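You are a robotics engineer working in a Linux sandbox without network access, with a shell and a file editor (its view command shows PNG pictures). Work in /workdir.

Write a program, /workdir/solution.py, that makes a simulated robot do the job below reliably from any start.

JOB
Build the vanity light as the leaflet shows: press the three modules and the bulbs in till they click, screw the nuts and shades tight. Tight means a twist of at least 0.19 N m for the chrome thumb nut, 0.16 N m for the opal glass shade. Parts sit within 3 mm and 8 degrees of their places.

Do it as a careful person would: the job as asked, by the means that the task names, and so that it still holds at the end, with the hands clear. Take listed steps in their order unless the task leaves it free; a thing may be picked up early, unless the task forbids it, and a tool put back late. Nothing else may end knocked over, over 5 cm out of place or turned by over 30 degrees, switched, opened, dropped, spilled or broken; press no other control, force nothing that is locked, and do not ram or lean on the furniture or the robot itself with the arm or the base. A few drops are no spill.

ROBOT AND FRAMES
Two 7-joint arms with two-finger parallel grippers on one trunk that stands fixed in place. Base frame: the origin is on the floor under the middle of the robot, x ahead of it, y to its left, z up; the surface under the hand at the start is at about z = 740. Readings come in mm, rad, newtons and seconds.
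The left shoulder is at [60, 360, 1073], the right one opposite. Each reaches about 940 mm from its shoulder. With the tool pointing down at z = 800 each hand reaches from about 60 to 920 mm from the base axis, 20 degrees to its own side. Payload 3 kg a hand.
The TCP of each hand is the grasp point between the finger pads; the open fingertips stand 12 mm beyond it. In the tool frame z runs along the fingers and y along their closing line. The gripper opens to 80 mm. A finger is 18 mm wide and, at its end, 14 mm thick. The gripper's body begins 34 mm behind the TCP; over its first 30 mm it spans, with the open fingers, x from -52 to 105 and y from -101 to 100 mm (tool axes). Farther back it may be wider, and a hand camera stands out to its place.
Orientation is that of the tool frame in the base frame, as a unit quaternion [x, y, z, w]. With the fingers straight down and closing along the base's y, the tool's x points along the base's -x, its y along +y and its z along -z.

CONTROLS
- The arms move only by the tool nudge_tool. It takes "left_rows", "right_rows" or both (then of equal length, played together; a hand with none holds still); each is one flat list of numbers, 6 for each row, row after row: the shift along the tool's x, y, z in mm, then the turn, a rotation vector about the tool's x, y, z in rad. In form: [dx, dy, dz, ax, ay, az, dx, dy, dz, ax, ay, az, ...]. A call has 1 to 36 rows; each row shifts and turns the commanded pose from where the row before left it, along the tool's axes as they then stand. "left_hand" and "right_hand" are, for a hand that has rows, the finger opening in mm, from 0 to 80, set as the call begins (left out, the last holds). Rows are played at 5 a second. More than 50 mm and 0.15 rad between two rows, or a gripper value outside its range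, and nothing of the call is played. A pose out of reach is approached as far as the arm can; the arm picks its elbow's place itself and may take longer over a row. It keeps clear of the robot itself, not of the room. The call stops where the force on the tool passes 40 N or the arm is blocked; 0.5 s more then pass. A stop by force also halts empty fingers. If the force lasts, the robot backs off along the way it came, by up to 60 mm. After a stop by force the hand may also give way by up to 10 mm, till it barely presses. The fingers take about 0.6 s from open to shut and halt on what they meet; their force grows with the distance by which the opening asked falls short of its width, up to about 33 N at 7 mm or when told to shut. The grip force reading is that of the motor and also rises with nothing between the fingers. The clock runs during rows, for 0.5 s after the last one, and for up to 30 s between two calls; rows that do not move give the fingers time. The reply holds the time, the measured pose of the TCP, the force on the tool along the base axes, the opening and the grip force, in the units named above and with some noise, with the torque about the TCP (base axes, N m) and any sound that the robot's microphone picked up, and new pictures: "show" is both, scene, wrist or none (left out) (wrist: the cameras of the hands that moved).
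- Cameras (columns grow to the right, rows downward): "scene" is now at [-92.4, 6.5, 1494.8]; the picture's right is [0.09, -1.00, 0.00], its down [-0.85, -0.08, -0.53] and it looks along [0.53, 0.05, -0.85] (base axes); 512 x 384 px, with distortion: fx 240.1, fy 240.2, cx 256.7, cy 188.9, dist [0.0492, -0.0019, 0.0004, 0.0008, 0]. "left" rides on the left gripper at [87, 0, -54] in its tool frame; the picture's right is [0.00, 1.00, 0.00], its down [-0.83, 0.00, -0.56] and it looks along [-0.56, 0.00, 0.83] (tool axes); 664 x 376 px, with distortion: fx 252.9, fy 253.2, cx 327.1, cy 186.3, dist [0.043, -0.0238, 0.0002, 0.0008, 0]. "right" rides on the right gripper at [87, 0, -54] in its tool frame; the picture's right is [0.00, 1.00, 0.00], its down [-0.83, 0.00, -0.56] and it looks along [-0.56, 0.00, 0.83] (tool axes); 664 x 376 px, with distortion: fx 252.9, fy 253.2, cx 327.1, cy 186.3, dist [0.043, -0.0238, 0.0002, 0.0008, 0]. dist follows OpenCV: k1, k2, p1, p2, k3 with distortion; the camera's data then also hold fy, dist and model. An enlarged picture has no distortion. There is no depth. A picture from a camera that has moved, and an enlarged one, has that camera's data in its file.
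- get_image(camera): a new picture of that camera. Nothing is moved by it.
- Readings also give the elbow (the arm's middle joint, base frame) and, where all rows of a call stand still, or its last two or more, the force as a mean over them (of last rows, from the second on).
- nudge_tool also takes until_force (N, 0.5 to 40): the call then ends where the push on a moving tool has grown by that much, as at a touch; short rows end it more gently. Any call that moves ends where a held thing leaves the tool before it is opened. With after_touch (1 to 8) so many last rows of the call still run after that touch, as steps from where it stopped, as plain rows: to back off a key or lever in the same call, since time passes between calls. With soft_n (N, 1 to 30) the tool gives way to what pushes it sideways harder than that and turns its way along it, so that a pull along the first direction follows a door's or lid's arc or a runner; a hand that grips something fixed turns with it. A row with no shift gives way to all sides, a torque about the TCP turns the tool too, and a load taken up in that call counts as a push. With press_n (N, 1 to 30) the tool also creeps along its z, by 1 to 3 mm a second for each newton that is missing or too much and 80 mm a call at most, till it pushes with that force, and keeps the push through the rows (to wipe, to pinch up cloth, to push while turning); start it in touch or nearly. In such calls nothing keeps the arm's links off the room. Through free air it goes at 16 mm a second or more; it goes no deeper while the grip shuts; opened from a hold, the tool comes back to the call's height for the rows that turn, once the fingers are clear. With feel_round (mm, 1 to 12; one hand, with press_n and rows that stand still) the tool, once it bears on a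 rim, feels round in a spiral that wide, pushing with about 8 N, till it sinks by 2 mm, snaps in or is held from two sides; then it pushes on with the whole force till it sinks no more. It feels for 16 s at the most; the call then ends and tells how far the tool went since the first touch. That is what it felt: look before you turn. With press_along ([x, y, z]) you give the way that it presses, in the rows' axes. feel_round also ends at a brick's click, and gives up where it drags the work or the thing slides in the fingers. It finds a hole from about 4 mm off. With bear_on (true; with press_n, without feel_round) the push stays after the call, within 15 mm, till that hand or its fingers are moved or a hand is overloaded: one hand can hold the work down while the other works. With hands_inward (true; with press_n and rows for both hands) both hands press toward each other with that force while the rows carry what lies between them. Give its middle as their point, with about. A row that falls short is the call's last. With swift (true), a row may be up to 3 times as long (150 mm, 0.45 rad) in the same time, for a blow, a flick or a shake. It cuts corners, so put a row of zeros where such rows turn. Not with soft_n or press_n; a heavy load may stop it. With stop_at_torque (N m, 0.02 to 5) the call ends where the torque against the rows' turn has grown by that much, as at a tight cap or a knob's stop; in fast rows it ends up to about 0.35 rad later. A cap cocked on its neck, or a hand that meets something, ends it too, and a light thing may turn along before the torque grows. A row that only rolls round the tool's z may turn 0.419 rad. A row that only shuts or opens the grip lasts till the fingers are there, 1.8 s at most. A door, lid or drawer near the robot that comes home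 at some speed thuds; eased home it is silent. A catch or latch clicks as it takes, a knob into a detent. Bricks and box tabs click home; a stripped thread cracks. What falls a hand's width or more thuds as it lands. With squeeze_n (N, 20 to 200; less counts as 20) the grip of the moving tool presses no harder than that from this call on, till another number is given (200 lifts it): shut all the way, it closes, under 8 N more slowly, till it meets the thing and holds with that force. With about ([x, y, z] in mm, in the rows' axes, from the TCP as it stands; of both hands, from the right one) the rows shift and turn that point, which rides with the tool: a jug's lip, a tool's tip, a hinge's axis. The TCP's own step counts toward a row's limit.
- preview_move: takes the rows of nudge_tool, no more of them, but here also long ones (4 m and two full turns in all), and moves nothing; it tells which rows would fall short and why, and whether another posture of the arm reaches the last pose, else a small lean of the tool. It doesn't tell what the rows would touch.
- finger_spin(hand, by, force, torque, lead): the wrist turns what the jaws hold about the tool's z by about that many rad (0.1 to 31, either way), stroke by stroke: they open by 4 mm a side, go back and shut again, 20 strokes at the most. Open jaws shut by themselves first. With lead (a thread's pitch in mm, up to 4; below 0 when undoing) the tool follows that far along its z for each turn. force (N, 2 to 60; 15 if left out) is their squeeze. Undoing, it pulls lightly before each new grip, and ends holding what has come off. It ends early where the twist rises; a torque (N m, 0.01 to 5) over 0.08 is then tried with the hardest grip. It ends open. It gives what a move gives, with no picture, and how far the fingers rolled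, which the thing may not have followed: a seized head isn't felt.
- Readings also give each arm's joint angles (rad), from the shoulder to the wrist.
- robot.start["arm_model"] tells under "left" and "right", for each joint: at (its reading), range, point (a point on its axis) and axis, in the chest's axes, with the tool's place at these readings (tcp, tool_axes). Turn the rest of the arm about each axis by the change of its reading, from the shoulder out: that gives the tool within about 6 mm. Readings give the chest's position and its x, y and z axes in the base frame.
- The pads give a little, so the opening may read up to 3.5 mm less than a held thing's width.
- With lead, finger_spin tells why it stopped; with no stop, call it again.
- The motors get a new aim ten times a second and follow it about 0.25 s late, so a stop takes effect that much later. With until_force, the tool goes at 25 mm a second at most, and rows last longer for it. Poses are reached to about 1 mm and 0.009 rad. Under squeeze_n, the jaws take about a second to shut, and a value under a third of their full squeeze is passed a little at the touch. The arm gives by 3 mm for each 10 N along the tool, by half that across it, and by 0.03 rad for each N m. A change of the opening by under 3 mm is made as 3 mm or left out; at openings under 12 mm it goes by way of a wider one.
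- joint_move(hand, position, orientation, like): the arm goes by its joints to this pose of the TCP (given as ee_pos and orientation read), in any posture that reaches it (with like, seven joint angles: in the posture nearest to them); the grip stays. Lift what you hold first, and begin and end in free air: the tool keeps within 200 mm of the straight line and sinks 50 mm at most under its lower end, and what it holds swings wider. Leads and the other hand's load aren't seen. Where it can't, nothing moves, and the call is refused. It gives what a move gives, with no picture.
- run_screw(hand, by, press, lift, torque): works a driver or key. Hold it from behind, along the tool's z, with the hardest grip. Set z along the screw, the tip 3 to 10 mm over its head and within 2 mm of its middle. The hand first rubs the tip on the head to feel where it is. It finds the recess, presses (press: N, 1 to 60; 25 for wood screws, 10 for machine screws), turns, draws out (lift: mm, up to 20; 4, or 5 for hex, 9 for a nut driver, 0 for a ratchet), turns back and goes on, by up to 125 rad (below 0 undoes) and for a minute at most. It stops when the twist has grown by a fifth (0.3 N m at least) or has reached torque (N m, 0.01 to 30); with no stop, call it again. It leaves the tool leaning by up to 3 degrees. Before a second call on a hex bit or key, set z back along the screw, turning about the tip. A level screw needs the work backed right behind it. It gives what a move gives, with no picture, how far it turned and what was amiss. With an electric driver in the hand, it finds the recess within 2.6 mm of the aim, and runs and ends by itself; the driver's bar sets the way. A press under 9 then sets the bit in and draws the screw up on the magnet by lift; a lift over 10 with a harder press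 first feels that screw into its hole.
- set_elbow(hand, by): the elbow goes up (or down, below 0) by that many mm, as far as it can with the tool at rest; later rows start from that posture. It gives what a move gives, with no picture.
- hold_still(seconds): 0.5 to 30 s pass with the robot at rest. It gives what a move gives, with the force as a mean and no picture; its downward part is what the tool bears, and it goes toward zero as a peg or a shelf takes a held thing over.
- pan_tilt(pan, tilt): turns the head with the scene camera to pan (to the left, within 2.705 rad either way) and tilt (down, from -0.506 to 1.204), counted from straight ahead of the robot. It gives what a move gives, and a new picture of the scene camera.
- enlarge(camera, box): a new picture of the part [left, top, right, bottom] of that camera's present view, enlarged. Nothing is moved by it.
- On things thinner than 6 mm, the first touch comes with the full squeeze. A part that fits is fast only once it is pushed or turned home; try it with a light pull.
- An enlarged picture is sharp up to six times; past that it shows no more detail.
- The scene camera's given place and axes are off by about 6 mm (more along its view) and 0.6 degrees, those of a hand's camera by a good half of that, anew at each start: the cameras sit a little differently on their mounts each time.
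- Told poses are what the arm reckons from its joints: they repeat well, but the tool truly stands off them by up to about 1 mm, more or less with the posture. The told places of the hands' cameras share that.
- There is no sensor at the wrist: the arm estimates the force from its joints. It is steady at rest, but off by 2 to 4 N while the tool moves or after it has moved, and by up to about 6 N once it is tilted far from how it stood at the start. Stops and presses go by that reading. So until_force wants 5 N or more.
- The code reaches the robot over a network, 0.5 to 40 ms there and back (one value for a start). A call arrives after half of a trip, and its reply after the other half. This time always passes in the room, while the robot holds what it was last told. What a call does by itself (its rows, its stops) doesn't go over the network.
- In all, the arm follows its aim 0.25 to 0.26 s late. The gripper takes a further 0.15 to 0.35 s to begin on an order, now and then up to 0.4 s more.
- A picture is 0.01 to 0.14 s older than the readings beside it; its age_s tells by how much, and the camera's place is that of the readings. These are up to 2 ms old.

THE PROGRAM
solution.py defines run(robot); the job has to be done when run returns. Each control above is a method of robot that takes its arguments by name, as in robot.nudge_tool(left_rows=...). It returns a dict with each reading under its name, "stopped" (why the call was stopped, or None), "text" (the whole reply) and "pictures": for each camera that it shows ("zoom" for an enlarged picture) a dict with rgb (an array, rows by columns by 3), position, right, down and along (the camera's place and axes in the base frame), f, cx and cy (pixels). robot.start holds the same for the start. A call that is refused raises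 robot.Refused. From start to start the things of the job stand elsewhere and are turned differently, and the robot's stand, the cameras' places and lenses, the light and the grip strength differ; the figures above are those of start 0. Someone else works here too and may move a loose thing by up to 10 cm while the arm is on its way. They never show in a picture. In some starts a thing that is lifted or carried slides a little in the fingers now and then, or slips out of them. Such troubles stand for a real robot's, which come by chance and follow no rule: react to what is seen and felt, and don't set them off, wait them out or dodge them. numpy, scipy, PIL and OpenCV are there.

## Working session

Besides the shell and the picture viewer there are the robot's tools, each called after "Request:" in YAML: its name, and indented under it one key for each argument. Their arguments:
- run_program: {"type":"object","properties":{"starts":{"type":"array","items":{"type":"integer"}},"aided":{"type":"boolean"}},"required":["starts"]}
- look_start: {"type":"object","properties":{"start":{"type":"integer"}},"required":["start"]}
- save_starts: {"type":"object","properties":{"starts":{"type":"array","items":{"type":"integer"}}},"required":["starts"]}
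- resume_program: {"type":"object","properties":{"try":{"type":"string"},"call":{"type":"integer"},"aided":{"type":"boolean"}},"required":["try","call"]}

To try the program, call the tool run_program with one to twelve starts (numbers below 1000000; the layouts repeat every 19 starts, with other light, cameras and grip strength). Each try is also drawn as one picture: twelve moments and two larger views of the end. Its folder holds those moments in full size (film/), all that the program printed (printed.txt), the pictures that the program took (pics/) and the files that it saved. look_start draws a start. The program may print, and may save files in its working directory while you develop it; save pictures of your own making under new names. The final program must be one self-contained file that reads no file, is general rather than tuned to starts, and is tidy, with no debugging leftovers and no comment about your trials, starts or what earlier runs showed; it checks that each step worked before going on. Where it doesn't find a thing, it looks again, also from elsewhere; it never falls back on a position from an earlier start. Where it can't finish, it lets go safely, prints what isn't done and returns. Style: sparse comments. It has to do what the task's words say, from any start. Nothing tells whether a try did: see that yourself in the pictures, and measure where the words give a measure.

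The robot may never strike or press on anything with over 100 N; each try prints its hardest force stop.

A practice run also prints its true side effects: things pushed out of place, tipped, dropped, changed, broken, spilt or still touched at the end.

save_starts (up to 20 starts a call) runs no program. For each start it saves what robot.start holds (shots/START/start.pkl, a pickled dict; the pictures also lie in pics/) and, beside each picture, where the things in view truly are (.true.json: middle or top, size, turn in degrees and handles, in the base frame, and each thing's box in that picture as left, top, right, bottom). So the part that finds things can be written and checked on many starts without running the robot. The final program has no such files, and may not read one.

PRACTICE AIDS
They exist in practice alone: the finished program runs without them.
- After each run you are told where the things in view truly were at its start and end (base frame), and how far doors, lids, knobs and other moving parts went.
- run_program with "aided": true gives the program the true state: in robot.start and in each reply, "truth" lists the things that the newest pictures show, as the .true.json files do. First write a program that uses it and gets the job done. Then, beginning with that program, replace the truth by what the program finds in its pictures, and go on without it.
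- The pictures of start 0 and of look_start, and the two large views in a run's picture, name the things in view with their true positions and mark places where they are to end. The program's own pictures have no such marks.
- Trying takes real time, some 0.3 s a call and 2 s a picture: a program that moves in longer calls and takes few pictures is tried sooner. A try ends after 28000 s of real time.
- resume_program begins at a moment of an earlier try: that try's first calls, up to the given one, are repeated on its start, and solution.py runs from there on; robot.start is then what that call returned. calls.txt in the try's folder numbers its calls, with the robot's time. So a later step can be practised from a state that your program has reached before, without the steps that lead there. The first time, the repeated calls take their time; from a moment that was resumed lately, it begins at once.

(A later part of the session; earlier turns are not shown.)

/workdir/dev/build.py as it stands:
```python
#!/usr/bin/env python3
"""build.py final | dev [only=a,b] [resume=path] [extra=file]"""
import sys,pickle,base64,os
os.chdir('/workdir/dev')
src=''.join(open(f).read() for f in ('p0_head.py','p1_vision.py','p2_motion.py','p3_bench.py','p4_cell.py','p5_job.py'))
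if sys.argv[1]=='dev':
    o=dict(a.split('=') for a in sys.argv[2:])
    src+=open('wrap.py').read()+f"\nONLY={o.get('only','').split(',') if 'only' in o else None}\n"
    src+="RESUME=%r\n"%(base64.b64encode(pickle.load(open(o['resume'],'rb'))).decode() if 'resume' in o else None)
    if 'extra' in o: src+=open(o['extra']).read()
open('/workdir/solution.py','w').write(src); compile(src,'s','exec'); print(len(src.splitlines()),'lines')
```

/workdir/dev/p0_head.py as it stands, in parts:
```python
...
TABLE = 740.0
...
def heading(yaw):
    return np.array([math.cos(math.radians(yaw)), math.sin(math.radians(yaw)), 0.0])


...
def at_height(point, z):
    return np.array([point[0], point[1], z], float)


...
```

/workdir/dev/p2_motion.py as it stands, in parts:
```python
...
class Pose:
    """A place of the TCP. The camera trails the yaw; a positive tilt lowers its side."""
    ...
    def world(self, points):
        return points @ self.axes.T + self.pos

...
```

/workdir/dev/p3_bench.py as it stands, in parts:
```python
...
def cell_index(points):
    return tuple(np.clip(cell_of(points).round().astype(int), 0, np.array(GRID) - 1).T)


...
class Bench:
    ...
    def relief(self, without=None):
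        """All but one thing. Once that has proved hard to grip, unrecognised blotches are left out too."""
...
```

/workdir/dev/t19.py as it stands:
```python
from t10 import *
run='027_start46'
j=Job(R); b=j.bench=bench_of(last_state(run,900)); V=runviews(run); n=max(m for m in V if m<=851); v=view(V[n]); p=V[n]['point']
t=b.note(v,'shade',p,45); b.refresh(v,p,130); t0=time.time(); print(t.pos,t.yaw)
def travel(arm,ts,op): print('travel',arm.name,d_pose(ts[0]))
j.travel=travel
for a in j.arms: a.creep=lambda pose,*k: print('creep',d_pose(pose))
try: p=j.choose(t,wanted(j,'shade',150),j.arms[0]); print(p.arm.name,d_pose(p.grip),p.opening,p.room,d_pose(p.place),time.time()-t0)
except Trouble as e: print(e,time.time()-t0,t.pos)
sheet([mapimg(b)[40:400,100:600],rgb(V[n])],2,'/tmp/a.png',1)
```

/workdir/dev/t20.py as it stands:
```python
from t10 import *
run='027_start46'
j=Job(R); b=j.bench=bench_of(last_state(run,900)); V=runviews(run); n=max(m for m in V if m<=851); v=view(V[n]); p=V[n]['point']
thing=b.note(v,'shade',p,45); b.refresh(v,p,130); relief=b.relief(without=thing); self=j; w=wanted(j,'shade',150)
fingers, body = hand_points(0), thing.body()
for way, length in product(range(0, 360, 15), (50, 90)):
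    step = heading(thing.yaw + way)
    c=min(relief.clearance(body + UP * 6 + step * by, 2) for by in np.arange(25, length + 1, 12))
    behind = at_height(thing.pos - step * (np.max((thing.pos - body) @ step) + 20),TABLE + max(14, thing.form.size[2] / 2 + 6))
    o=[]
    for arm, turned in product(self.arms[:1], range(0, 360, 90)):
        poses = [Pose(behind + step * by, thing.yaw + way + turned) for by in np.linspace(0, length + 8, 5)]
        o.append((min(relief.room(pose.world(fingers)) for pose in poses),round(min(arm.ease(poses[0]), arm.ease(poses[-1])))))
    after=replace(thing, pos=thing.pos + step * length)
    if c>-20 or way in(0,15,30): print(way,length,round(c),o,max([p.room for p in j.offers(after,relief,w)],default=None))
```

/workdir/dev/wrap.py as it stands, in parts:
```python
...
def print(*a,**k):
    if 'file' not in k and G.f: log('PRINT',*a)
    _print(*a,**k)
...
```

```bash
cd /workdir/dev; grep -h -E "shade" ../runs/026_start8/log.txt | grep -v -E "^\[[0-9]+ t[0-9]+\]   |inhand" | cut -c1-160 | head -24; echo; grep -h -E "shade|survey" ../runs/027_start46/log.txt | grep -v -E "^\[[0-9]+ t[0-9]+\]   |inhand" | cut -c1-160 | head -24
```

```text
[447 t1025] PRINT not fitted: ring, ring, ring, bulb, bulb, bulb, shade, shade, shade

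[53 t73] survey cov[511  86]1.00; sha[493 403]0.90; sha[670 380]0.81; sha[742 208]0.76; bul[ 744 -128]0.90; bul[ 570 -206]0.88; bul[ 617 -400]0.77; rin[702 123]
[659 t1342] ===== fit_shade(-150.0,) cpu 52
[663 t1349] sight left shade side [743.8 214.2 767. ] yaw 60.7 sc 0.87 err [-1.2  0.2  0. ] -0.3
[663 t1349] PRINT there is no room to grip the shade; trying again
[667 t1355] sight left shade side [669.9 380.5 767. ] yaw 137.8 sc 0.90 err [-0.1 -0.5  0. ] -0.2
[679 t1371] picked shade gap 53.4 34.9 offset [ 0.3 -0.   6.7]
[689 t1386] sight left shade side [668.4 367.2 767. ] yaw 168.0 sc 0.85 err [-1.6  0.2  0. ] -90.0
[701 t1406] picked shade gap 53.0 35.4 offset [-18.4  -0.   13.8]
[715 t1429] sight left shade flat [669.8 370.6 782.5] yaw -0.8 sc 0.99 err [-0.2 -0.4  0.5] 0.0
[727 t1445] picked shade gap 53.0 35.0 offset [ 0.6  0.  32.6]
[734 t1458] touch left shade off [ 0.3 -0.6  6.3] dyaw 0.06 yaw -2
[747 t1548] ===== fit_shade(0.0,) cpu 57
[751 t1553] sight left shade side [492.6 404.2 767. ] yaw 109.2 sc 0.86 err [-0.4  0.2  0. ] 0.2
[763 t1569] picked shade gap 53.4 35.6 offset [0.6 0.  7.1]
[773 t1585] sight left shade side [518.3 404.4 767. ] yaw 169.5 sc 0.86 err [-1.7  0.4  0. ] 89.5
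[785 t1605] picked shade gap 53.0 35.0 offset [-18.8  -0.   14.2]
[798 t1627] sight left shade flat [521.  399.5 782.5] yaw -2.5 sc 0.90 err [-1.  -0.5  0.5] 0.0
[810 t1642] picked shade gap 53.8 34.6 offset [ 0.1 -0.  32.9]
[817 t1656] touch left shade off [ 0.5 -0.2  6.2] dyaw -0.17 yaw -2
[830 t1748] ===== fit_shade(150.0,) cpu 61
[835 t1755] sight left shade side [743.7 214.4 767. ] yaw 60.7 sc 0.89 err [-1.3  0.4  0. ] -0.3
[835 t1755] PRINT there is no room to grip the shade; trying again
[839 t1759] sight left shade side [743.9 214.4 767. ] yaw 60.7 sc 0.88 err [-1.1  0.4  0. ] -0.3
[839 t1759] PRINT there is no room to grip the shade; trying again
```

```bash
cd /workdir/dev; sed -i 's/range(0, 360, 15), (50, 90))/range(0, 360, 15), (50, 90, 130))/' t20.py p4_cell.py; python3 t20.py | head -14; python3 t19.py; cat >> t20.py <<'EOF'
print()
step=heading(thing.yaw); behind = at_height(thing.pos - step * (np.max((thing.pos - body) @ step) + 20),TABLE + 33)
for turned in (0,90,180,270):
    P=Pose(behind,thing.yaw+turned).world(fingers); h=relief.grown[2][cell_index(P)]; c=P[:,2]-TABLE-h; k=c.argmin(); print(turned,P[k],h[k],fingers[k])
EOF
python3 t20.py | tail -4
```

```text
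0 50 6 [(0, 88), (0, 28), (0, 88), (0, 88)] None
0 90 6 [(0, 75), (0, 18), (0, 75), (0, 75)] None
0 130 6 [(0, 61), (0, 10), (0, 61), (0, 61)] None
15 50 6 [(0, 68), (0, 74), (0, 86), (0, 86)] None
15 90 6 [(0, 68), (0, 64), (0, 85), (0, 85)] None
15 130 6 [(0, 68), (0, 54), (0, 80), (0, 80)] 16
30 50 6 [(0, 24), (0, 68), (0, 68), (4, 68)] None
30 90 6 [(0, 24), (0, 68), (0, 68), (4, 68)] None
30 130 6 [(0, 24), (0, 68), (0, 68), (4, 68)] 24
45 50 6 [(0, -18), (0, 52), (0, 52), (0, 52)] None
45 90 6 [(0, -18), (0, 52), (0, 52), (0, 52)] 10
45 130 6 [(0, -18), (0, 52), (0, 52), (0, 52)] None
60 50 6 [(0, -52), (0, 42), (0, 42), (0, 42)] 2
60 90 -1 [(0, -52), (0, 42), (0, 42), (0, 42)] None
[743.55 214.44 767.  ] 60.68034869608792
travel left [744.38 144.14 824.  ] y1 t0
creep [744.38 144.14 773.  ] y1 t0
creep [742.74 282.13 773.  ] y1 t0
there was no room to grip the shade 0.26894235610961914 [742.   344.43 767.  ]
0 [638.05  73.55 818.  ] 129.0 [112.  23. -45.]
90 [821.86 125.15 818.  ] 111.0 [112. -23. -45.]
180 [624.88 209.4  807.  ] 103.0 [   0. -101.  -34.]
270 [625.17 209.24 818.  ] 103.0 [100.67   0.   -45.  ]
```

```bash
cd /workdir/dev; ./build.py dev; python3 -m py_compile ../solution.py; mkdir -p v035; cp p*.py v035/
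```

```text
1855 lines
```

Request:
run_program:
  starts: [47,48,49,50,51,52,53,54,55,56,57,65]
  aided: true

```text
start 47: the program ran to its end; ended at 1896 s after 886 calls; force stops 0; side effects: none; picture: runs/035_start47/film.png
truly, at the start (base frame, mm): lamp base middle [603.0, 117.0, 768.0], turned -91.0 degrees; chrome cover middle [513.0, 59.0, 755.0], turned -89.0 degrees; black seal ring middle [709.0, 51.0, 753.0], turned -81.0 degrees; black seal ring middle [720.0, -22.0, 753.0], turned -81.0 degrees; black seal ring middle [732.0, -95.0, 753.0], turned -81.0 degrees; black dimmer module middle [770.0, -249.0, 750.0], turned 59.0 degrees; red fuse carrier middle [423.0, -150.0, 748.0], turned 158.0 degrees; blue terminal block middle [582.0, -374.0, 749.0], turned 105.0 degrees; chrome thumb nut middle [414.0, -22.0, 748.0], turned 156.0 degrees; chrome thumb nut middle [443.0, 184.0, 748.0], turned -16.0 degrees; capsule bulb middle [420.0, -301.0, 748.0], turned -79.0 degrees; capsule bulb middle [517.0, -274.0, 748.0], turned -51.0 degrees; capsule bulb middle [473.0, -213.0, 748.0], turned -153.0 degrees; opal glass shade middle [742.0, 250.0, 767.0], turned -32.0 degrees; opal glass shade middle [722.0, 417.0, 767.0], turned 43.0 degrees; opal glass shade middle [619.0, 438.0, 767.0], turned -86.0 degrees
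truly, at the end (base frame, mm): lamp base middle [600.0, 116.0, 768.0], turned -91.0 degrees; chrome cover middle [599.0, 116.0, 761.0], turned -91.0 degrees; black seal ring middle [596.0, -34.0, 780.0], turned -66.0 degrees; black seal ring middle [601.0, 116.0, 780.0], turned -117.0 degrees; black seal ring middle [603.0, 266.0, 780.0], turned -76.0 degrees; black dimmer module middle [601.0, 158.0, 758.0], turned 89.0 degrees; chrome thumb nut middle [602.0, 191.0, 784.0], turned 129.0 degrees; chrome thumb nut middle [599.0, 41.0, 784.0], turned -34.0 degrees; opal glass shade middle [597.0, -34.0, 826.0], turned -139.0 degrees; opal glass shade middle [604.0, 266.0, 826.0], turned 91.0 degrees; opal glass shade middle [600.0, 116.0, 826.0], turned -160.0 degrees
the vanity light is built

start 48: the program ran to its end; ended at 1938 s after 935 calls; force stops 0; side effects: none; picture: runs/035_start48/film.png
truly, at the start (base frame, mm): lamp base middle [670.0, -52.0, 768.0], turned -92.0 degrees; chrome cover middle [547.0, -83.0, 755.0], turned 98.0 degrees; black seal ring middle [776.0, 42.0, 753.0], turned -96.0 degrees; black seal ring middle [767.0, -32.0, 753.0], turned -96.0 degrees; black seal ring middle [759.0, -105.0, 753.0], turned -96.0 degrees; black dimmer module middle [522.0, -370.0, 750.0], turned -178.0 degrees; red fuse carrier middle [760.0, -215.0, 748.0], turned -62.0 degrees; blue terminal block middle [460.0, -290.0, 749.0], turned -88.0 degrees; chrome thumb nut middle [456.0, -169.0, 748.0], turned -58.0 degrees; chrome thumb nut middle [774.0, 259.0, 748.0], turned 24.0 degrees; capsule bulb middle [624.0, -368.0, 748.0], turned -127.0 degrees; capsule bulb middle [845.0, -368.0, 748.0], turned 165.0 degrees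; capsule bulb middle [494.0, -430.0, 748.0], turned 17.0 degrees; opal glass shade middle [661.0, 382.0, 767.0], turned -15.0 degrees; opal glass shade middle [527.0, 221.0, 767.0], turned -126.0 degrees; opal glass shade middle [580.0, 420.0, 767.0], turned 177.0 degrees
truly, at the end (base frame, mm): lamp base middle [669.0, -52.0, 768.0], turned -92.0 degrees; chrome cover middle [669.0, -51.0, 761.0], turned 88.0 degrees; black seal ring middle [675.0, 98.0, 780.0], turned -124.0 degrees; black seal ring middle [668.0, -52.0, 780.0], turned -129.0 degrees; black seal ring middle [663.0, -203.0, 780.0], turned -128.0 degrees; red fuse carrier middle [667.0, -94.0, 758.0], turned -92.0 degrees; chrome thumb nut middle [672.0, 23.0, 784.0], turned -117.0 degrees; chrome thumb nut middle [666.0, -127.0, 784.0], turned -3.0 degrees; capsule bulb middle [669.0, -52.0, 815.0], turned -91.0 degrees; opal glass shade middle [669.0, -52.0, 826.0], turned -143.0 degrees; opal glass shade middle [664.0, -202.0, 826.0], turned -110.0 degrees; opal glass shade middle [674.0, 98.0, 826.0], turned 76.0 degrees
the vanity light is built

start 49: the program ran to its end; ended at 1874 s after 893 calls; force stops 0; side effects: none; picture: runs/035_start49/film.png
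truly, at the start (base frame, mm): lamp base middle [647.0, -58.0, 768.0], turned -89.0 degrees; chrome cover middle [558.0, -71.0, 755.0], turned -91.0 degrees; black seal ring middle [795.0, -8.0, 753.0], turned -94.0 degrees; black seal ring middle [790.0, -81.0, 753.0], turned -94.0 degrees; black seal ring middle [785.0, -155.0, 753.0], turned -94.0 degrees; black dimmer module middle [478.0, -292.0, 750.0], turned 34.0 degrees; red fuse carrier middle [638.0, -405.0, 748.0], turned -142.0 degrees; blue terminal block middle [816.0, -471.0, 749.0], turned 118.0 degrees; chrome thumb nut middle [602.0, -541.0, 748.0], turned 143.0 degrees; chrome thumb nut middle [805.0, 80.0, 748.0], turned -11.0 degrees; capsule bulb middle [740.0, -249.0, 748.0], turned 130.0 degrees; capsule bulb middle [575.0, -457.0, 748.0], turned -121.0 degrees; capsule bulb middle [489.0, -459.0, 748.0], turned 162.0 degrees; opal glass shade middle [711.0, 289.0, 767.0], turned -98.0 degrees; opal glass shade middle [529.0, 366.0, 767.0], turned -84.0 degrees; opal glass shade middle [604.0, 224.0, 767.0], turned 163.0 degrees
truly, at the end (base frame, mm): lamp base middle [646.0, -59.0, 768.0], turned -90.0 degrees; chrome cover middle [645.0, -59.0, 761.0], turned -90.0 degrees; black seal ring middle [644.0, 91.0, 780.0], turned -94.0 degrees; black seal ring middle [646.0, -59.0, 780.0], turned -119.0 degrees; black seal ring middle [647.0, -209.0, 780.0], turned -132.0 degrees; blue terminal block middle [646.0, -168.0, 757.0], turned 90.0 degrees; chrome thumb nut middle [645.0, 16.0, 784.0], turned 120.0 degrees; chrome thumb nut middle [646.0, -134.0, 784.0], turned 89.0 degrees; capsule bulb middle [647.0, -209.0, 815.0], turned 89.0 degrees; opal glass shade middle [646.0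, -59.0, 826.0], turned -142.0 degrees; opal glass shade middle [645.0, 91.0, 826.0], turned -97.0 degrees; opal glass shade middle [647.0, -209.0, 826.0], turned -177.0 degrees
the vanity light is built

start 50: the program ran to its end; ended at 1880 s after 893 calls; force stops 0; side effects: none; picture: runs/035_start50/film.png
truly, at the start (base frame, mm): lamp base middle [546.0, 86.0, 768.0], turned -89.0 degrees; chrome cover middle [430.0, 116.0, 755.0], turned 91.0 degrees; black seal ring middle [656.0, 118.0, 753.0], turned -76.0 degrees; black seal ring middle [675.0, 47.0, 753.0], turned -76.0 degrees; black seal ring middle [693.0, -25.0, 753.0], turned -76.0 degrees; black dimmer module middle [370.0, -385.0, 750.0], turned 179.0 degrees; red fuse carrier middle [368.0, -191.0, 748.0], turned 53.0 degrees; blue terminal block middle [707.0, -421.0, 749.0], turned -99.0 degrees; chrome thumb nut middle [672.0, -105.0, 748.0], turned -167.0 degrees; chrome thumb nut middle [501.0, 340.0, 748.0], turned 146.0 degrees; capsule bulb middle [459.0, -391.0, 748.0], turned 84.0 degrees; capsule bulb middle [698.0, -275.0, 748.0], turned 38.0 degrees; capsule bulb middle [612.0, -111.0, 748.0], turned -87.0 degrees; opal glass shade middle [675.0, 447.0, 767.0], turned -126.0 degrees; opal glass shade middle [526.0, 478.0, 767.0], turned 118.0 degrees; opal glass shade middle [661.0, 242.0, 767.0], turned -45.0 degrees
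truly, at the end (base frame, mm): lamp base middle [544.0, 86.0, 768.0], turned -89.0 degrees; chrome cover middle [544.0, 87.0, 761.0], turned 91.0 degrees; black seal ring middle [546.0, -64.0, 780.0], turned -96.0 degrees; black seal ring middle [543.0, 86.0, 780.0], turned -75.0 degrees; black seal ring middle [540.0, 235.0, 780.0], turned -62.0 degrees; blue terminal block middle [546.0, -23.0, 757.0], turned -89.0 degrees; chrome thumb nut middle [542.0, 161.0, 784.0], turned 150.0 degrees; chrome thumb nut middle [545.0, 11.0, 784.0], turned -168.0 degrees; capsule bulb middle [544.0, 86.0, 815.0], turned -87.0 degrees; capsule bulb middle [546.0, -64.0, 815.0], turned -89.0 degrees; opal glass shade middle [544.0, 86.0, 826.0], turned -108.0 degrees; opal glass shade middle [541.0, 236.0, 826.0], turned 129.0 degrees; opal glass shade middle [546.0, -64.0, 826.0], turned -141.0 degrees
the vanity light is built

start 51: the program ran to its end; ended at 1872 s after 894 calls; force stops 0; side effects: none; picture: runs/035_start51/film.png
truly, at the start (base frame, mm): lamp base middle [516.0, 72.0, 768.0], turned -92.0 degrees; chrome cover middle [392.0, 73.0, 755.0], turned 87.0 degrees; black seal ring middle [645.0, 62.0, 753.0], turned -95.0 degrees; black seal ring middle [638.0, -12.0, 753.0], turned -95.0 degrees; black seal ring middle [632.0, -85.0, 753.0], turned -95.0 degrees; black dimmer module middle [346.0, -409.0, 750.0], turned 34.0 degrees; red fuse carrier middle [622.0, -308.0, 748.0], turned 42.0 degrees; blue terminal block middle [330.0, -271.0, 749.0], turned 36.0 degrees; chrome thumb nut middle [619.0, -170.0, 748.0], turned 50.0 degrees; chrome thumb nut middle [318.0, 191.0, 748.0], turned 116.0 degrees; capsule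 bulb middle [641.0, -410.0, 748.0], turned 81.0 degrees; capsule bulb middle [437.0, -402.0, 748.0], turned 48.0 degrees; capsule bulb middle [368.0, -185.0, 748.0], turned -118.0 degrees; opal glass shade middle [334.0, 354.0, 767.0], turned -79.0 degrees; opal glass shade middle [633.0, 362.0, 767.0], turned 37.0 degrees; opal glass shade middle [532.0, 499.0, 767.0], turned 34.0 degrees
truly, at the end (base frame, mm): lamp base middle [516.0, 73.0, 768.0], turned -92.0 degrees; chrome cover middle [516.0, 73.0, 761.0], turned 88.0 degrees; black seal ring middle [521.0, 223.0, 780.0], turned -107.0 degrees; black seal ring middle [516.0, 73.0, 780.0], turned -98.0 degrees; black seal ring middle [511.0, -77.0, 780.0], turned -113.0 degrees; chrome thumb nut middle [513.0, -1.0, 784.0], turned 40.0 degrees; chrome thumb nut middle [518.0, 148.0, 784.0], turned 65.0 degrees; capsule bulb middle [510.0, -76.0, 815.0], turned 88.0 degrees; opal glass shade middle [516.0, 73.0, 826.0], turned -129.0 degrees; opal glass shade middle [510.0, -76.0, 826.0], turned 60.0 degrees; opal glass shade middle [521.0, 223.0, 826.0], turned -51.0 degrees
the vanity light is built

start 52: the program ran to its end; ended at 1761 s after 829 calls; force stops 0; side effects: none; picture: runs/035_start52/film.png
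truly, at the start (base frame, mm): lamp base middle [534.0, 33.0, 768.0], turned -89.0 degrees; chrome cover middle [380.0, 199.0, 755.0], turned -94.0 degrees; black seal ring middle [638.0, 21.0, 753.0], turned -80.0 degrees; black seal ring middle [651.0, -52.0, 753.0], turned -80.0 degrees; black seal ring middle [664.0, -125.0, 753.0], turned -80.0 degrees; black dimmer module middle [404.0, -141.0, 750.0], turned -55.0 degrees; red fuse carrier middle [655.0, -363.0, 748.0], turned 57.0 degrees; blue terminal block middle [376.0, -350.0, 749.0], turned -135.0 degrees; chrome thumb nut middle [391.0, -58.0, 748.0], turned -55.0 degrees; chrome thumb nut middle [626.0, 300.0, 748.0], turned -49.0 degrees; capsule bulb middle [461.0, -419.0, 748.0], turned -46.0 degrees; capsule bulb middle [595.0, -230.0, 750.0], turned 18.0 degrees; capsule bulb middle [659.0, -417.0, 748.0], turned -177.0 degrees; opal glass shade middle [687.0, 206.0, 782.0], turned -91.0 degrees; opal glass shade middle [647.0, 388.0, 767.0], turned 22.0 degrees; opal glass shade middle [509.0, 377.0, 767.0], turned 50.0 degrees
truly, at the end (base frame, mm): lamp base middle [532.0, 32.0, 768.0], turned -90.0 degrees; chrome cover middle [532.0, 31.0, 761.0], turned -90.0 degrees; black seal ring middle [533.0, -118.0, 780.0], turned -75.0 degrees; black seal ring middle [533.0, 32.0, 780.0], turned -88.0 degrees; black seal ring middle [530.0, 182.0, 780.0], turned -62.0 degrees; black dimmer module middle [532.0, 74.0, 758.0], turned -90.0 degrees; red fuse carrier middle [533.0, -10.0, 758.0], turned 90.0 degrees; chrome thumb nut middle [533.0, -43.0, 784.0], turned -71.0 degrees; chrome thumb nut middle [532.0, 107.0, 784.0], turned 4.0 degrees; capsule bulb middle [533.0, -118.0, 815.0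], turned -89.0 degrees; capsule bulb middle [531.0, 182.0, 815.0], turned -90.0 degrees; opal glass shade middle [533.0, -118.0, 826.0], turned -96.0 degrees; opal glass shade middle [531.0, 182.0, 826.0], turned 74.0 degrees; opal glass shade middle [532.0, 32.0, 826.0], turned 105.0 degrees
the vanity light is built

start 53: the program ran to its end; ended at 2120 s after 1039 calls; force stops 0; side effects: none; picture: runs/035_start53/film.png
truly, at the start (base frame, mm): lamp base middle [548.0, 23.0, 768.0], turned -91.0 degrees; chrome cover middle [450.0, -2.0, 755.0], turned -89.0 degrees; black seal ring middle [651.0, 86.0, 753.0], turned -95.0 degrees; black seal ring middle [645.0, 13.0, 753.0], turned -95.0 degrees; black seal ring middle [638.0, -61.0, 753.0], turned -95.0 degrees; black dimmer module middle [370.0, -62.0, 750.0], turned 46.0 degrees; red fuse carrier middle [675.0, -307.0, 748.0], turned -41.0 degrees; blue terminal block middle [715.0, -214.0, 749.0], turned 104.0 degrees; chrome thumb nut middle [386.0, -315.0, 748.0], turned 37.0 degrees; chrome thumb nut middle [436.0, 273.0, 748.0], turned -177.0 degrees; capsule bulb middle [531.0, -424.0, 748.0], turned -39.0 degrees; capsule bulb middle [498.0, -263.0, 748.0], turned -149.0 degrees; capsule bulb middle [640.0, -354.0, 751.0], turned 52.0 degrees; opal glass shade middle [816.0, 284.0, 767.0], turned 68.0 degrees; opal glass shade middle [532.0, 357.0, 767.0], turned 3.0 degrees; opal glass shade middle [685.0, 217.0, 767.0], turned 128.0 degrees
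truly, at the end (base frame, mm): lamp base middle [547.0, 22.0, 768.0], turned -92.0 degrees; chrome cover middle [548.0, 22.0, 761.0], turned -92.0 degrees; black seal ring middle [551.0, 171.0, 780.0], turned -106.0 degrees; black seal ring middle [547.0, 21.0, 780.0], turned -33.0 degrees; black seal ring middle [543.0, -129.0, 780.0], turned -64.0 degrees; red fuse carrier middle [546.0, -20.0, 758.0], turned -92.0 degrees; blue terminal block middle [544.0, -87.0, 757.0], turned -92.0 degrees; chrome thumb nut middle [549.0, 97.0, 784.0], turned 25.0 degrees; chrome thumb nut middle [545.0, -53.0, 784.0], turned 165.0 degrees; capsule bulb middle [543.0, -128.0, 815.0], turned -92.0 degrees; opal glass shade middle [552.0, 172.0, 826.0], turned 80.0 degrees; opal glass shade middle [547.0, 22.0, 826.0], turned -176.0 degrees; opal glass shade middle [543.0, -128.0, 826.0], turned 88.0 degrees
the bulb has been moved; trying again
the vanity light is built

start 54: the program ran to its end; ended at 1744 s after 834 calls; force stops 0; side effects: none; picture: runs/035_start54/film.png
truly, at the start (base frame, mm): lamp base middle [532.0, -7.0, 768.0], turned -86.0 degrees; chrome cover middle [400.0, 66.0, 755.0], turned -93.0 degrees; black seal ring middle [678.0, 42.0, 753.0], turned -89.0 degrees; black seal ring middle [679.0, -32.0, 753.0], turned -89.0 degrees; black seal ring middle [681.0, -106.0, 753.0], turned -89.0 degrees; black dimmer module middle [644.0, -198.0, 750.0], turned -38.0 degrees; red fuse carrier middle [446.0, -384.0, 748.0], turned 50.0 degrees; blue terminal block middle [662.0, -449.0, 749.0], turned -146.0 degrees; chrome thumb nut middle [748.0, -299.0, 748.0], turned 118.0 degrees; chrome thumb nut middle [601.0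, 433.0, 748.0], turned -15.0 degrees; capsule bulb middle [734.0, -239.0, 748.0], turned 173.0 degrees; capsule bulb middle [408.0, -284.0, 748.0], turned -63.0 degrees; capsule bulb middle [498.0, -281.0, 748.0], turned -29.0 degrees; opal glass shade middle [669.0, 244.0, 767.0], turned -151.0 degrees; opal glass shade middle [428.0, 392.0, 767.0], turned 53.0 degrees; opal glass shade middle [550.0, 283.0, 767.0], turned -77.0 degrees
truly, at the end (base frame, mm): lamp base middle [529.0, -4.0, 768.0], turned -86.0 degrees; chrome cover middle [529.0, -5.0, 761.0], turned -86.0 degrees; black seal ring middle [519.0, 145.0, 780.0], turned -94.0 degrees; black seal ring middle [529.0, -5.0, 780.0], turned -91.0 degrees; black seal ring middle [540.0, -155.0, 780.0], turned -114.0 degrees; black dimmer module middle [526.0, 38.0, 758.0], turned 94.0 degrees; chrome thumb nut middle [534.0, -79.0, 784.0], turned 63.0 degrees; chrome thumb nut middle [524.0, 70.0, 784.0], turned -40.0 degrees; capsule bulb middle [519.0, 145.0, 815.0], turned -86.0 degrees; capsule bulb middle [540.0, -154.0, 815.0], turned -86.0 degrees; opal glass shade middle [540.0, -154.0, 826.0], turned 68.0 degrees; opal glass shade middle [529.0, -4.0, 826.0], turned -163.0 degrees; opal glass shade middle [519.0, 145.0, 826.0], turned -138.0 degrees
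the vanity light is built

start 55: the program ran to its end; ended at 1862 s after 871 calls; force stops 0; side effects: none; picture: runs/035_start55/film.png
truly, at the start (base frame, mm): lamp base middle [551.0, 49.0, 768.0], turned -94.0 degrees; chrome cover middle [457.0, 56.0, 755.0], turned -89.0 degrees; black seal ring middle [640.0, 103.0, 753.0], turned -90.0 degrees; black seal ring middle [640.0, 29.0, 753.0], turned -90.0 degrees; black seal ring middle [640.0, -45.0, 753.0], turned -90.0 degrees; black dimmer module middle [370.0, -91.0, 750.0], turned 168.0 degrees; red fuse carrier middle [398.0, -289.0, 748.0], turned -52.0 degrees; blue terminal block middle [432.0, -423.0, 749.0], turned -113.0 degrees; chrome thumb nut middle [591.0, -444.0, 748.0], turned 144.0 degrees; chrome thumb nut middle [544.0, 368.0, 748.0], turned 89.0 degrees; capsule bulb middle [703.0, 29.0, 748.0], turned -43.0 degrees; capsule bulb middle [452.0, -221.0, 748.0], turned -148.0 degrees; capsule bulb middle [683.0, -263.0, 748.0], turned -14.0 degrees; opal glass shade middle [470.0, 430.0, 767.0], turned 66.0 degrees; opal glass shade middle [701.0, 247.0, 767.0], turned 91.0 degrees; opal glass shade middle [583.0, 473.0, 767.0], turned 28.0 degrees
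truly, at the end (base frame, mm): lamp base middle [546.0, 50.0, 768.0], turned -94.0 degrees; chrome cover middle [547.0, 50.0, 761.0], turned -94.0 degrees; black seal ring middle [537.0, -100.0, 780.0], turned -88.0 degrees; black seal ring middle [546.0, 50.0, 780.0], turned -100.0 degrees; black seal ring middle [555.0, 199.0, 780.0], turned -95.0 degrees; chrome thumb nut middle [551.0, 125.0, 784.0], turned 122.0 degrees; chrome thumb nut middle [542.0, -25.0, 784.0], turned 124.0 degrees; capsule bulb middle [546.0, 50.0, 815.0], turned 86.0 degrees; capsule bulb middle [537.0, -100.0, 815.0], turned 87.0 degrees; capsule bulb middle [555.0, 200.0, 815.0], turned -94.0 degrees; opal glass shade middle [546.0, 50.0, 826.0], turned 104.0 degrees; opal glass shade middle [537.0, -100.0, 826.0], turned 84.0 degrees; opal glass shade middle [555.0, 200.0, 826.0], turned -53.0 degrees
the vanity light is built

start 56: the program ran to its end; ended at 1923 s after 916 calls; force stops 0; side effects: none; picture: runs/035_start56/film.png
truly, at the start (base frame, mm): lamp base middle [589.0, 112.0, 768.0], turned -88.0 degrees; chrome cover middle [504.0, 84.0, 755.0], turned -90.0 degrees; black seal ring middle [699.0, 108.0, 753.0], turned -96.0 degrees; black seal ring middle [691.0, 35.0, 753.0], turned -96.0 degrees; black seal ring middle [684.0, -39.0, 753.0], turned -96.0 degrees; black dimmer module middle [566.0, -299.0, 750.0], turned -138.0 degrees; red fuse carrier middle [487.0, -288.0, 748.0], turned -126.0 degrees; blue terminal block middle [543.0, -216.0, 749.0], turned 118.0 degrees; chrome thumb nut middle [490.0, -162.0, 748.0], turned -178.0 degrees; chrome thumb nut middle [693.0, 241.0, 748.0], turned 158.0 degrees; capsule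 bulb middle [687.0, -86.0, 752.0], turned 11.0 degrees; capsule bulb middle [432.0, -3.0, 748.0], turned -76.0 degrees; capsule bulb middle [761.0, -104.0, 748.0], turned -112.0 degrees; opal glass shade middle [687.0, 360.0, 767.0], turned -102.0 degrees; opal glass shade middle [495.0, 422.0, 767.0], turned -106.0 degrees; opal glass shade middle [631.0, 483.0, 767.0], turned -162.0 degrees
truly, at the end (base frame, mm): lamp base middle [589.0, 112.0, 768.0], turned -88.0 degrees; chrome cover middle [588.0, 111.0, 761.0], turned -89.0 degrees; black seal ring middle [584.0, 261.0, 780.0], turned -83.0 degrees; black seal ring middle [588.0, 112.0, 780.0], turned -95.0 degrees; black seal ring middle [593.0, -38.0, 780.0], turned -102.0 degrees; chrome thumb nut middle [587.0, 187.0, 784.0], turned 167.0 degrees; chrome thumb nut middle [591.0, 37.0, 784.0], turned -163.0 degrees; capsule bulb middle [593.0, -38.0, 815.0], turned -88.0 degrees; capsule bulb middle [589.0, 112.0, 815.0], turned -88.0 degrees; opal glass shade middle [593.0, -38.0, 826.0], turned 64.0 degrees; opal glass shade middle [589.0, 112.0, 826.0], turned -149.0 degrees; opal glass shade middle [585.0, 262.0, 826.0], turned 155.0 degrees
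the bulb has been moved; trying again
the vanity light is built

start 57: the program ran to its end; ended at 1737 s after 840 calls; force stops 0; side effects: none; picture: runs/035_start57/film.png
truly, at the start (base frame, mm): lamp base middle [560.0, 26.0, 768.0], turned -91.0 degrees; chrome cover middle [426.0, 91.0, 755.0], turned -91.0 degrees; black seal ring middle [641.0, 132.0, 753.0], turned -91.0 degrees; black seal ring middle [640.0, 58.0, 753.0], turned -91.0 degrees; black seal ring middle [638.0, -16.0, 753.0], turned -91.0 degrees; black dimmer module middle [442.0, -165.0, 750.0], turned -95.0 degrees; red fuse carrier middle [394.0, -324.0, 748.0], turned -104.0 degrees; blue terminal block middle [538.0, -276.0, 749.0], turned 62.0 degrees; chrome thumb nut middle [347.0, -54.0, 748.0], turned 173.0 degrees; chrome thumb nut middle [720.0, 184.0, 748.0], turned 110.0 degrees; capsule bulb middle [466.0, -254.0, 748.0], turned -89.0 degrees; capsule bulb middle [670.0, -326.0, 748.0], turned 73.0 degrees; capsule bulb middle [665.0, -155.0, 748.0], turned -144.0 degrees; opal glass shade middle [719.0, 265.0, 767.0], turned 107.0 degrees; opal glass shade middle [521.0, 462.0, 767.0], turned 107.0 degrees; opal glass shade middle [531.0, 311.0, 767.0], turned -83.0 degrees
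truly, at the end (base frame, mm): lamp base middle [557.0, 27.0, 768.0], turned -91.0 degrees; chrome cover middle [557.0, 26.0, 761.0], turned -91.0 degrees; black seal ring middle [560.0, 176.0, 780.0], turned -93.0 degrees; black seal ring middle [557.0, 27.0, 780.0], turned -121.0 degrees; black seal ring middle [555.0, -123.0, 780.0], turned -59.0 degrees; black dimmer module middle [558.0, 69.0, 758.0], turned -91.0 degrees; blue terminal block middle [555.0, -82.0, 757.0], turned 89.0 degrees; chrome thumb nut middle [559.0, 102.0, 784.0], turned 153.0 degrees; chrome thumb nut middle [556.0, -48.0, 784.0], turned 166.0 degrees; capsule bulb middle [557.0, 27.0, 815.0], turned 89.0 degrees; capsule bulb middle [560.0, 177.0, 815.0], turned -90.0 degrees; capsule bulb middle [555.0, -123.0, 815.0], turned -91.0 degrees; opal glass shade middle [557.0, 27.0, 826.0], turned 57.0 degrees; opal glass shade middle [560.0, 177.0, 826.0], turned 22.0 degrees; opal glass shade middle [555.0, -123.0, 826.0], turned -159.0 degrees
the vanity light is built

start 65: the program ran to its end; ended at 2214 s after 1109 calls; force stops 0; side effects: none; picture: runs/035_start65/film.png
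truly, at the start (base frame, mm): lamp base middle [616.0, 66.0, 768.0], turned -91.0 degrees; chrome cover middle [511.0, 88.0, 755.0], turned -91.0 degrees; black seal ring middle [702.0, 124.0, 753.0], turned -90.0 degrees; black seal ring middle [702.0, 50.0, 753.0], turned -90.0 degrees; black seal ring middle [702.0, -24.0, 753.0], turned -90.0 degrees; black dimmer module middle [453.0, -203.0, 750.0], turned 78.0 degrees; red fuse carrier middle [483.0, -279.0, 748.0], turned 168.0 degrees; blue terminal block middle [440.0, -131.0, 749.0], turned 179.0 degrees; chrome thumb nut middle [508.0, -229.0, 748.0], turned -120.0 degrees; chrome thumb nut middle [547.0, 502.0, 748.0], turned 105.0 degrees; capsule bulb middle [743.0, -128.0, 748.0], turned -6.0 degrees; capsule bulb middle [571.0, -206.0, 748.0], turned 19.0 degrees; capsule bulb middle [618.0, -400.0, 748.0], turned 156.0 degrees; opal glass shade middle [745.0, 214.0, 767.0], turned 61.0 degrees; opal glass shade middle [670.0, 381.0, 767.0], turned 138.0 degrees; opal glass shade middle [493.0, 404.0, 767.0], turned 109.0 degrees
truly, at the end (base frame, mm): lamp base middle [615.0, 64.0, 768.0], turned -92.0 degrees; chrome cover middle [614.0, 65.0, 761.0], turned -91.0 degrees; black seal ring middle [611.0, -86.0, 780.0], turned -159.0 degrees; black seal ring middle [614.0, 63.0, 780.0], turned -111.0 degrees; black seal ring middle [619.0, 214.0, 780.0], turned -104.0 degrees; chrome thumb nut middle [613.0, -11.0, 784.0], turned -129.0 degrees; chrome thumb nut middle [617.0, 139.0, 784.0], turned 3.0 degrees; capsule bulb middle [611.0, -86.0, 815.0], turned -90.0 degrees; capsule bulb middle [615.0, 64.0, 815.0], turned 89.0 degrees; opal glass shade middle [615.0, 64.0, 826.0], turned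 83.0 degrees; opal glass shade middle [611.0, -86.0, 826.0], turned 140.0 degrees; opal glass shade middle [619.0, 214.0, 826.0], turned 118.0 degrees
the bulb did not click; trying again
the bulb slipped out of the fingers; trying again
there was no room to grip the shade; trying again
the shade slipped out of the fingers; trying again
there was no room to grip the shade; trying again
the vanity light is built
```

```bash
cd /workdir/dev; ./S 035; wc -l p*.py
```

```text
== 035_start47
[886 t1896] the vanity light is built
== 035_start48
[935 t1938] the vanity light is built
== 035_start49
[559 t1162]   inhand bulb err [-0.7  0.  -2.5] tilt 1 yaw -10.7 SLID
[893 t1874] the vanity light is built
== 035_start50
[540 t1148]   inhand bulb err [-2.5 -0.8  1.4] tilt 2 yaw 13.2 SLID
[570 t1182]   . REFUSED joint_move it found no way there; nothing moved
[893 t1880] the vanity light is built
== 035_start51
[596 t1226]   . REFUSED joint_move it found no way there; nothing moved
[894 t1872] the vanity light is built
== 035_start52
[829 t1761] the vanity light is built
== 035_start53
[667 t1355] the bulb has been moved
[1039 t2120] the vanity light is built
== 035_start54
[834 t1744] the vanity light is built
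== 035_start55
[145 t222]   inhand fuse err [-0.7  0.  -2.3] tilt 0 yaw 0.3 SLID
[871 t1862] the vanity light is built
== 035_start56
[483 t1051] the bulb has been moved
[916 t1923] the vanity light is built
== 035_start57
[840 t1737] the vanity light is built
== 035_start65
[532 t1156] the bulb did not click
[625 t1293] the bulb slipped out of the fingers
[714 t1420]   . REFUSED joint_move it found no way there; nothing moved
[783 t1522] shove shade side [744.3 213.5 767. ] yaw 61.3 sc 0.80 err [-0.7 -0.5  0. ] 0.3
[783 t1522] there was no room to grip the shade
[933 t1816] the shade slipped out of the fingers
[970 t1874] shove shade side [741.3 343.7 767. ] yaw 61.3 sc 0.82 err [-9.7  0.7  1. ] -77.7
[970 t1874] there was no room to grip the shade
[1109 t2214] the vanity light is built
   58 p0_head.py
  507 p1_vision.py
  298 p2_motion.py
  173 p3_bench.py
  427 p4_cell.py
  258 p5_job.py
 1721 total
```

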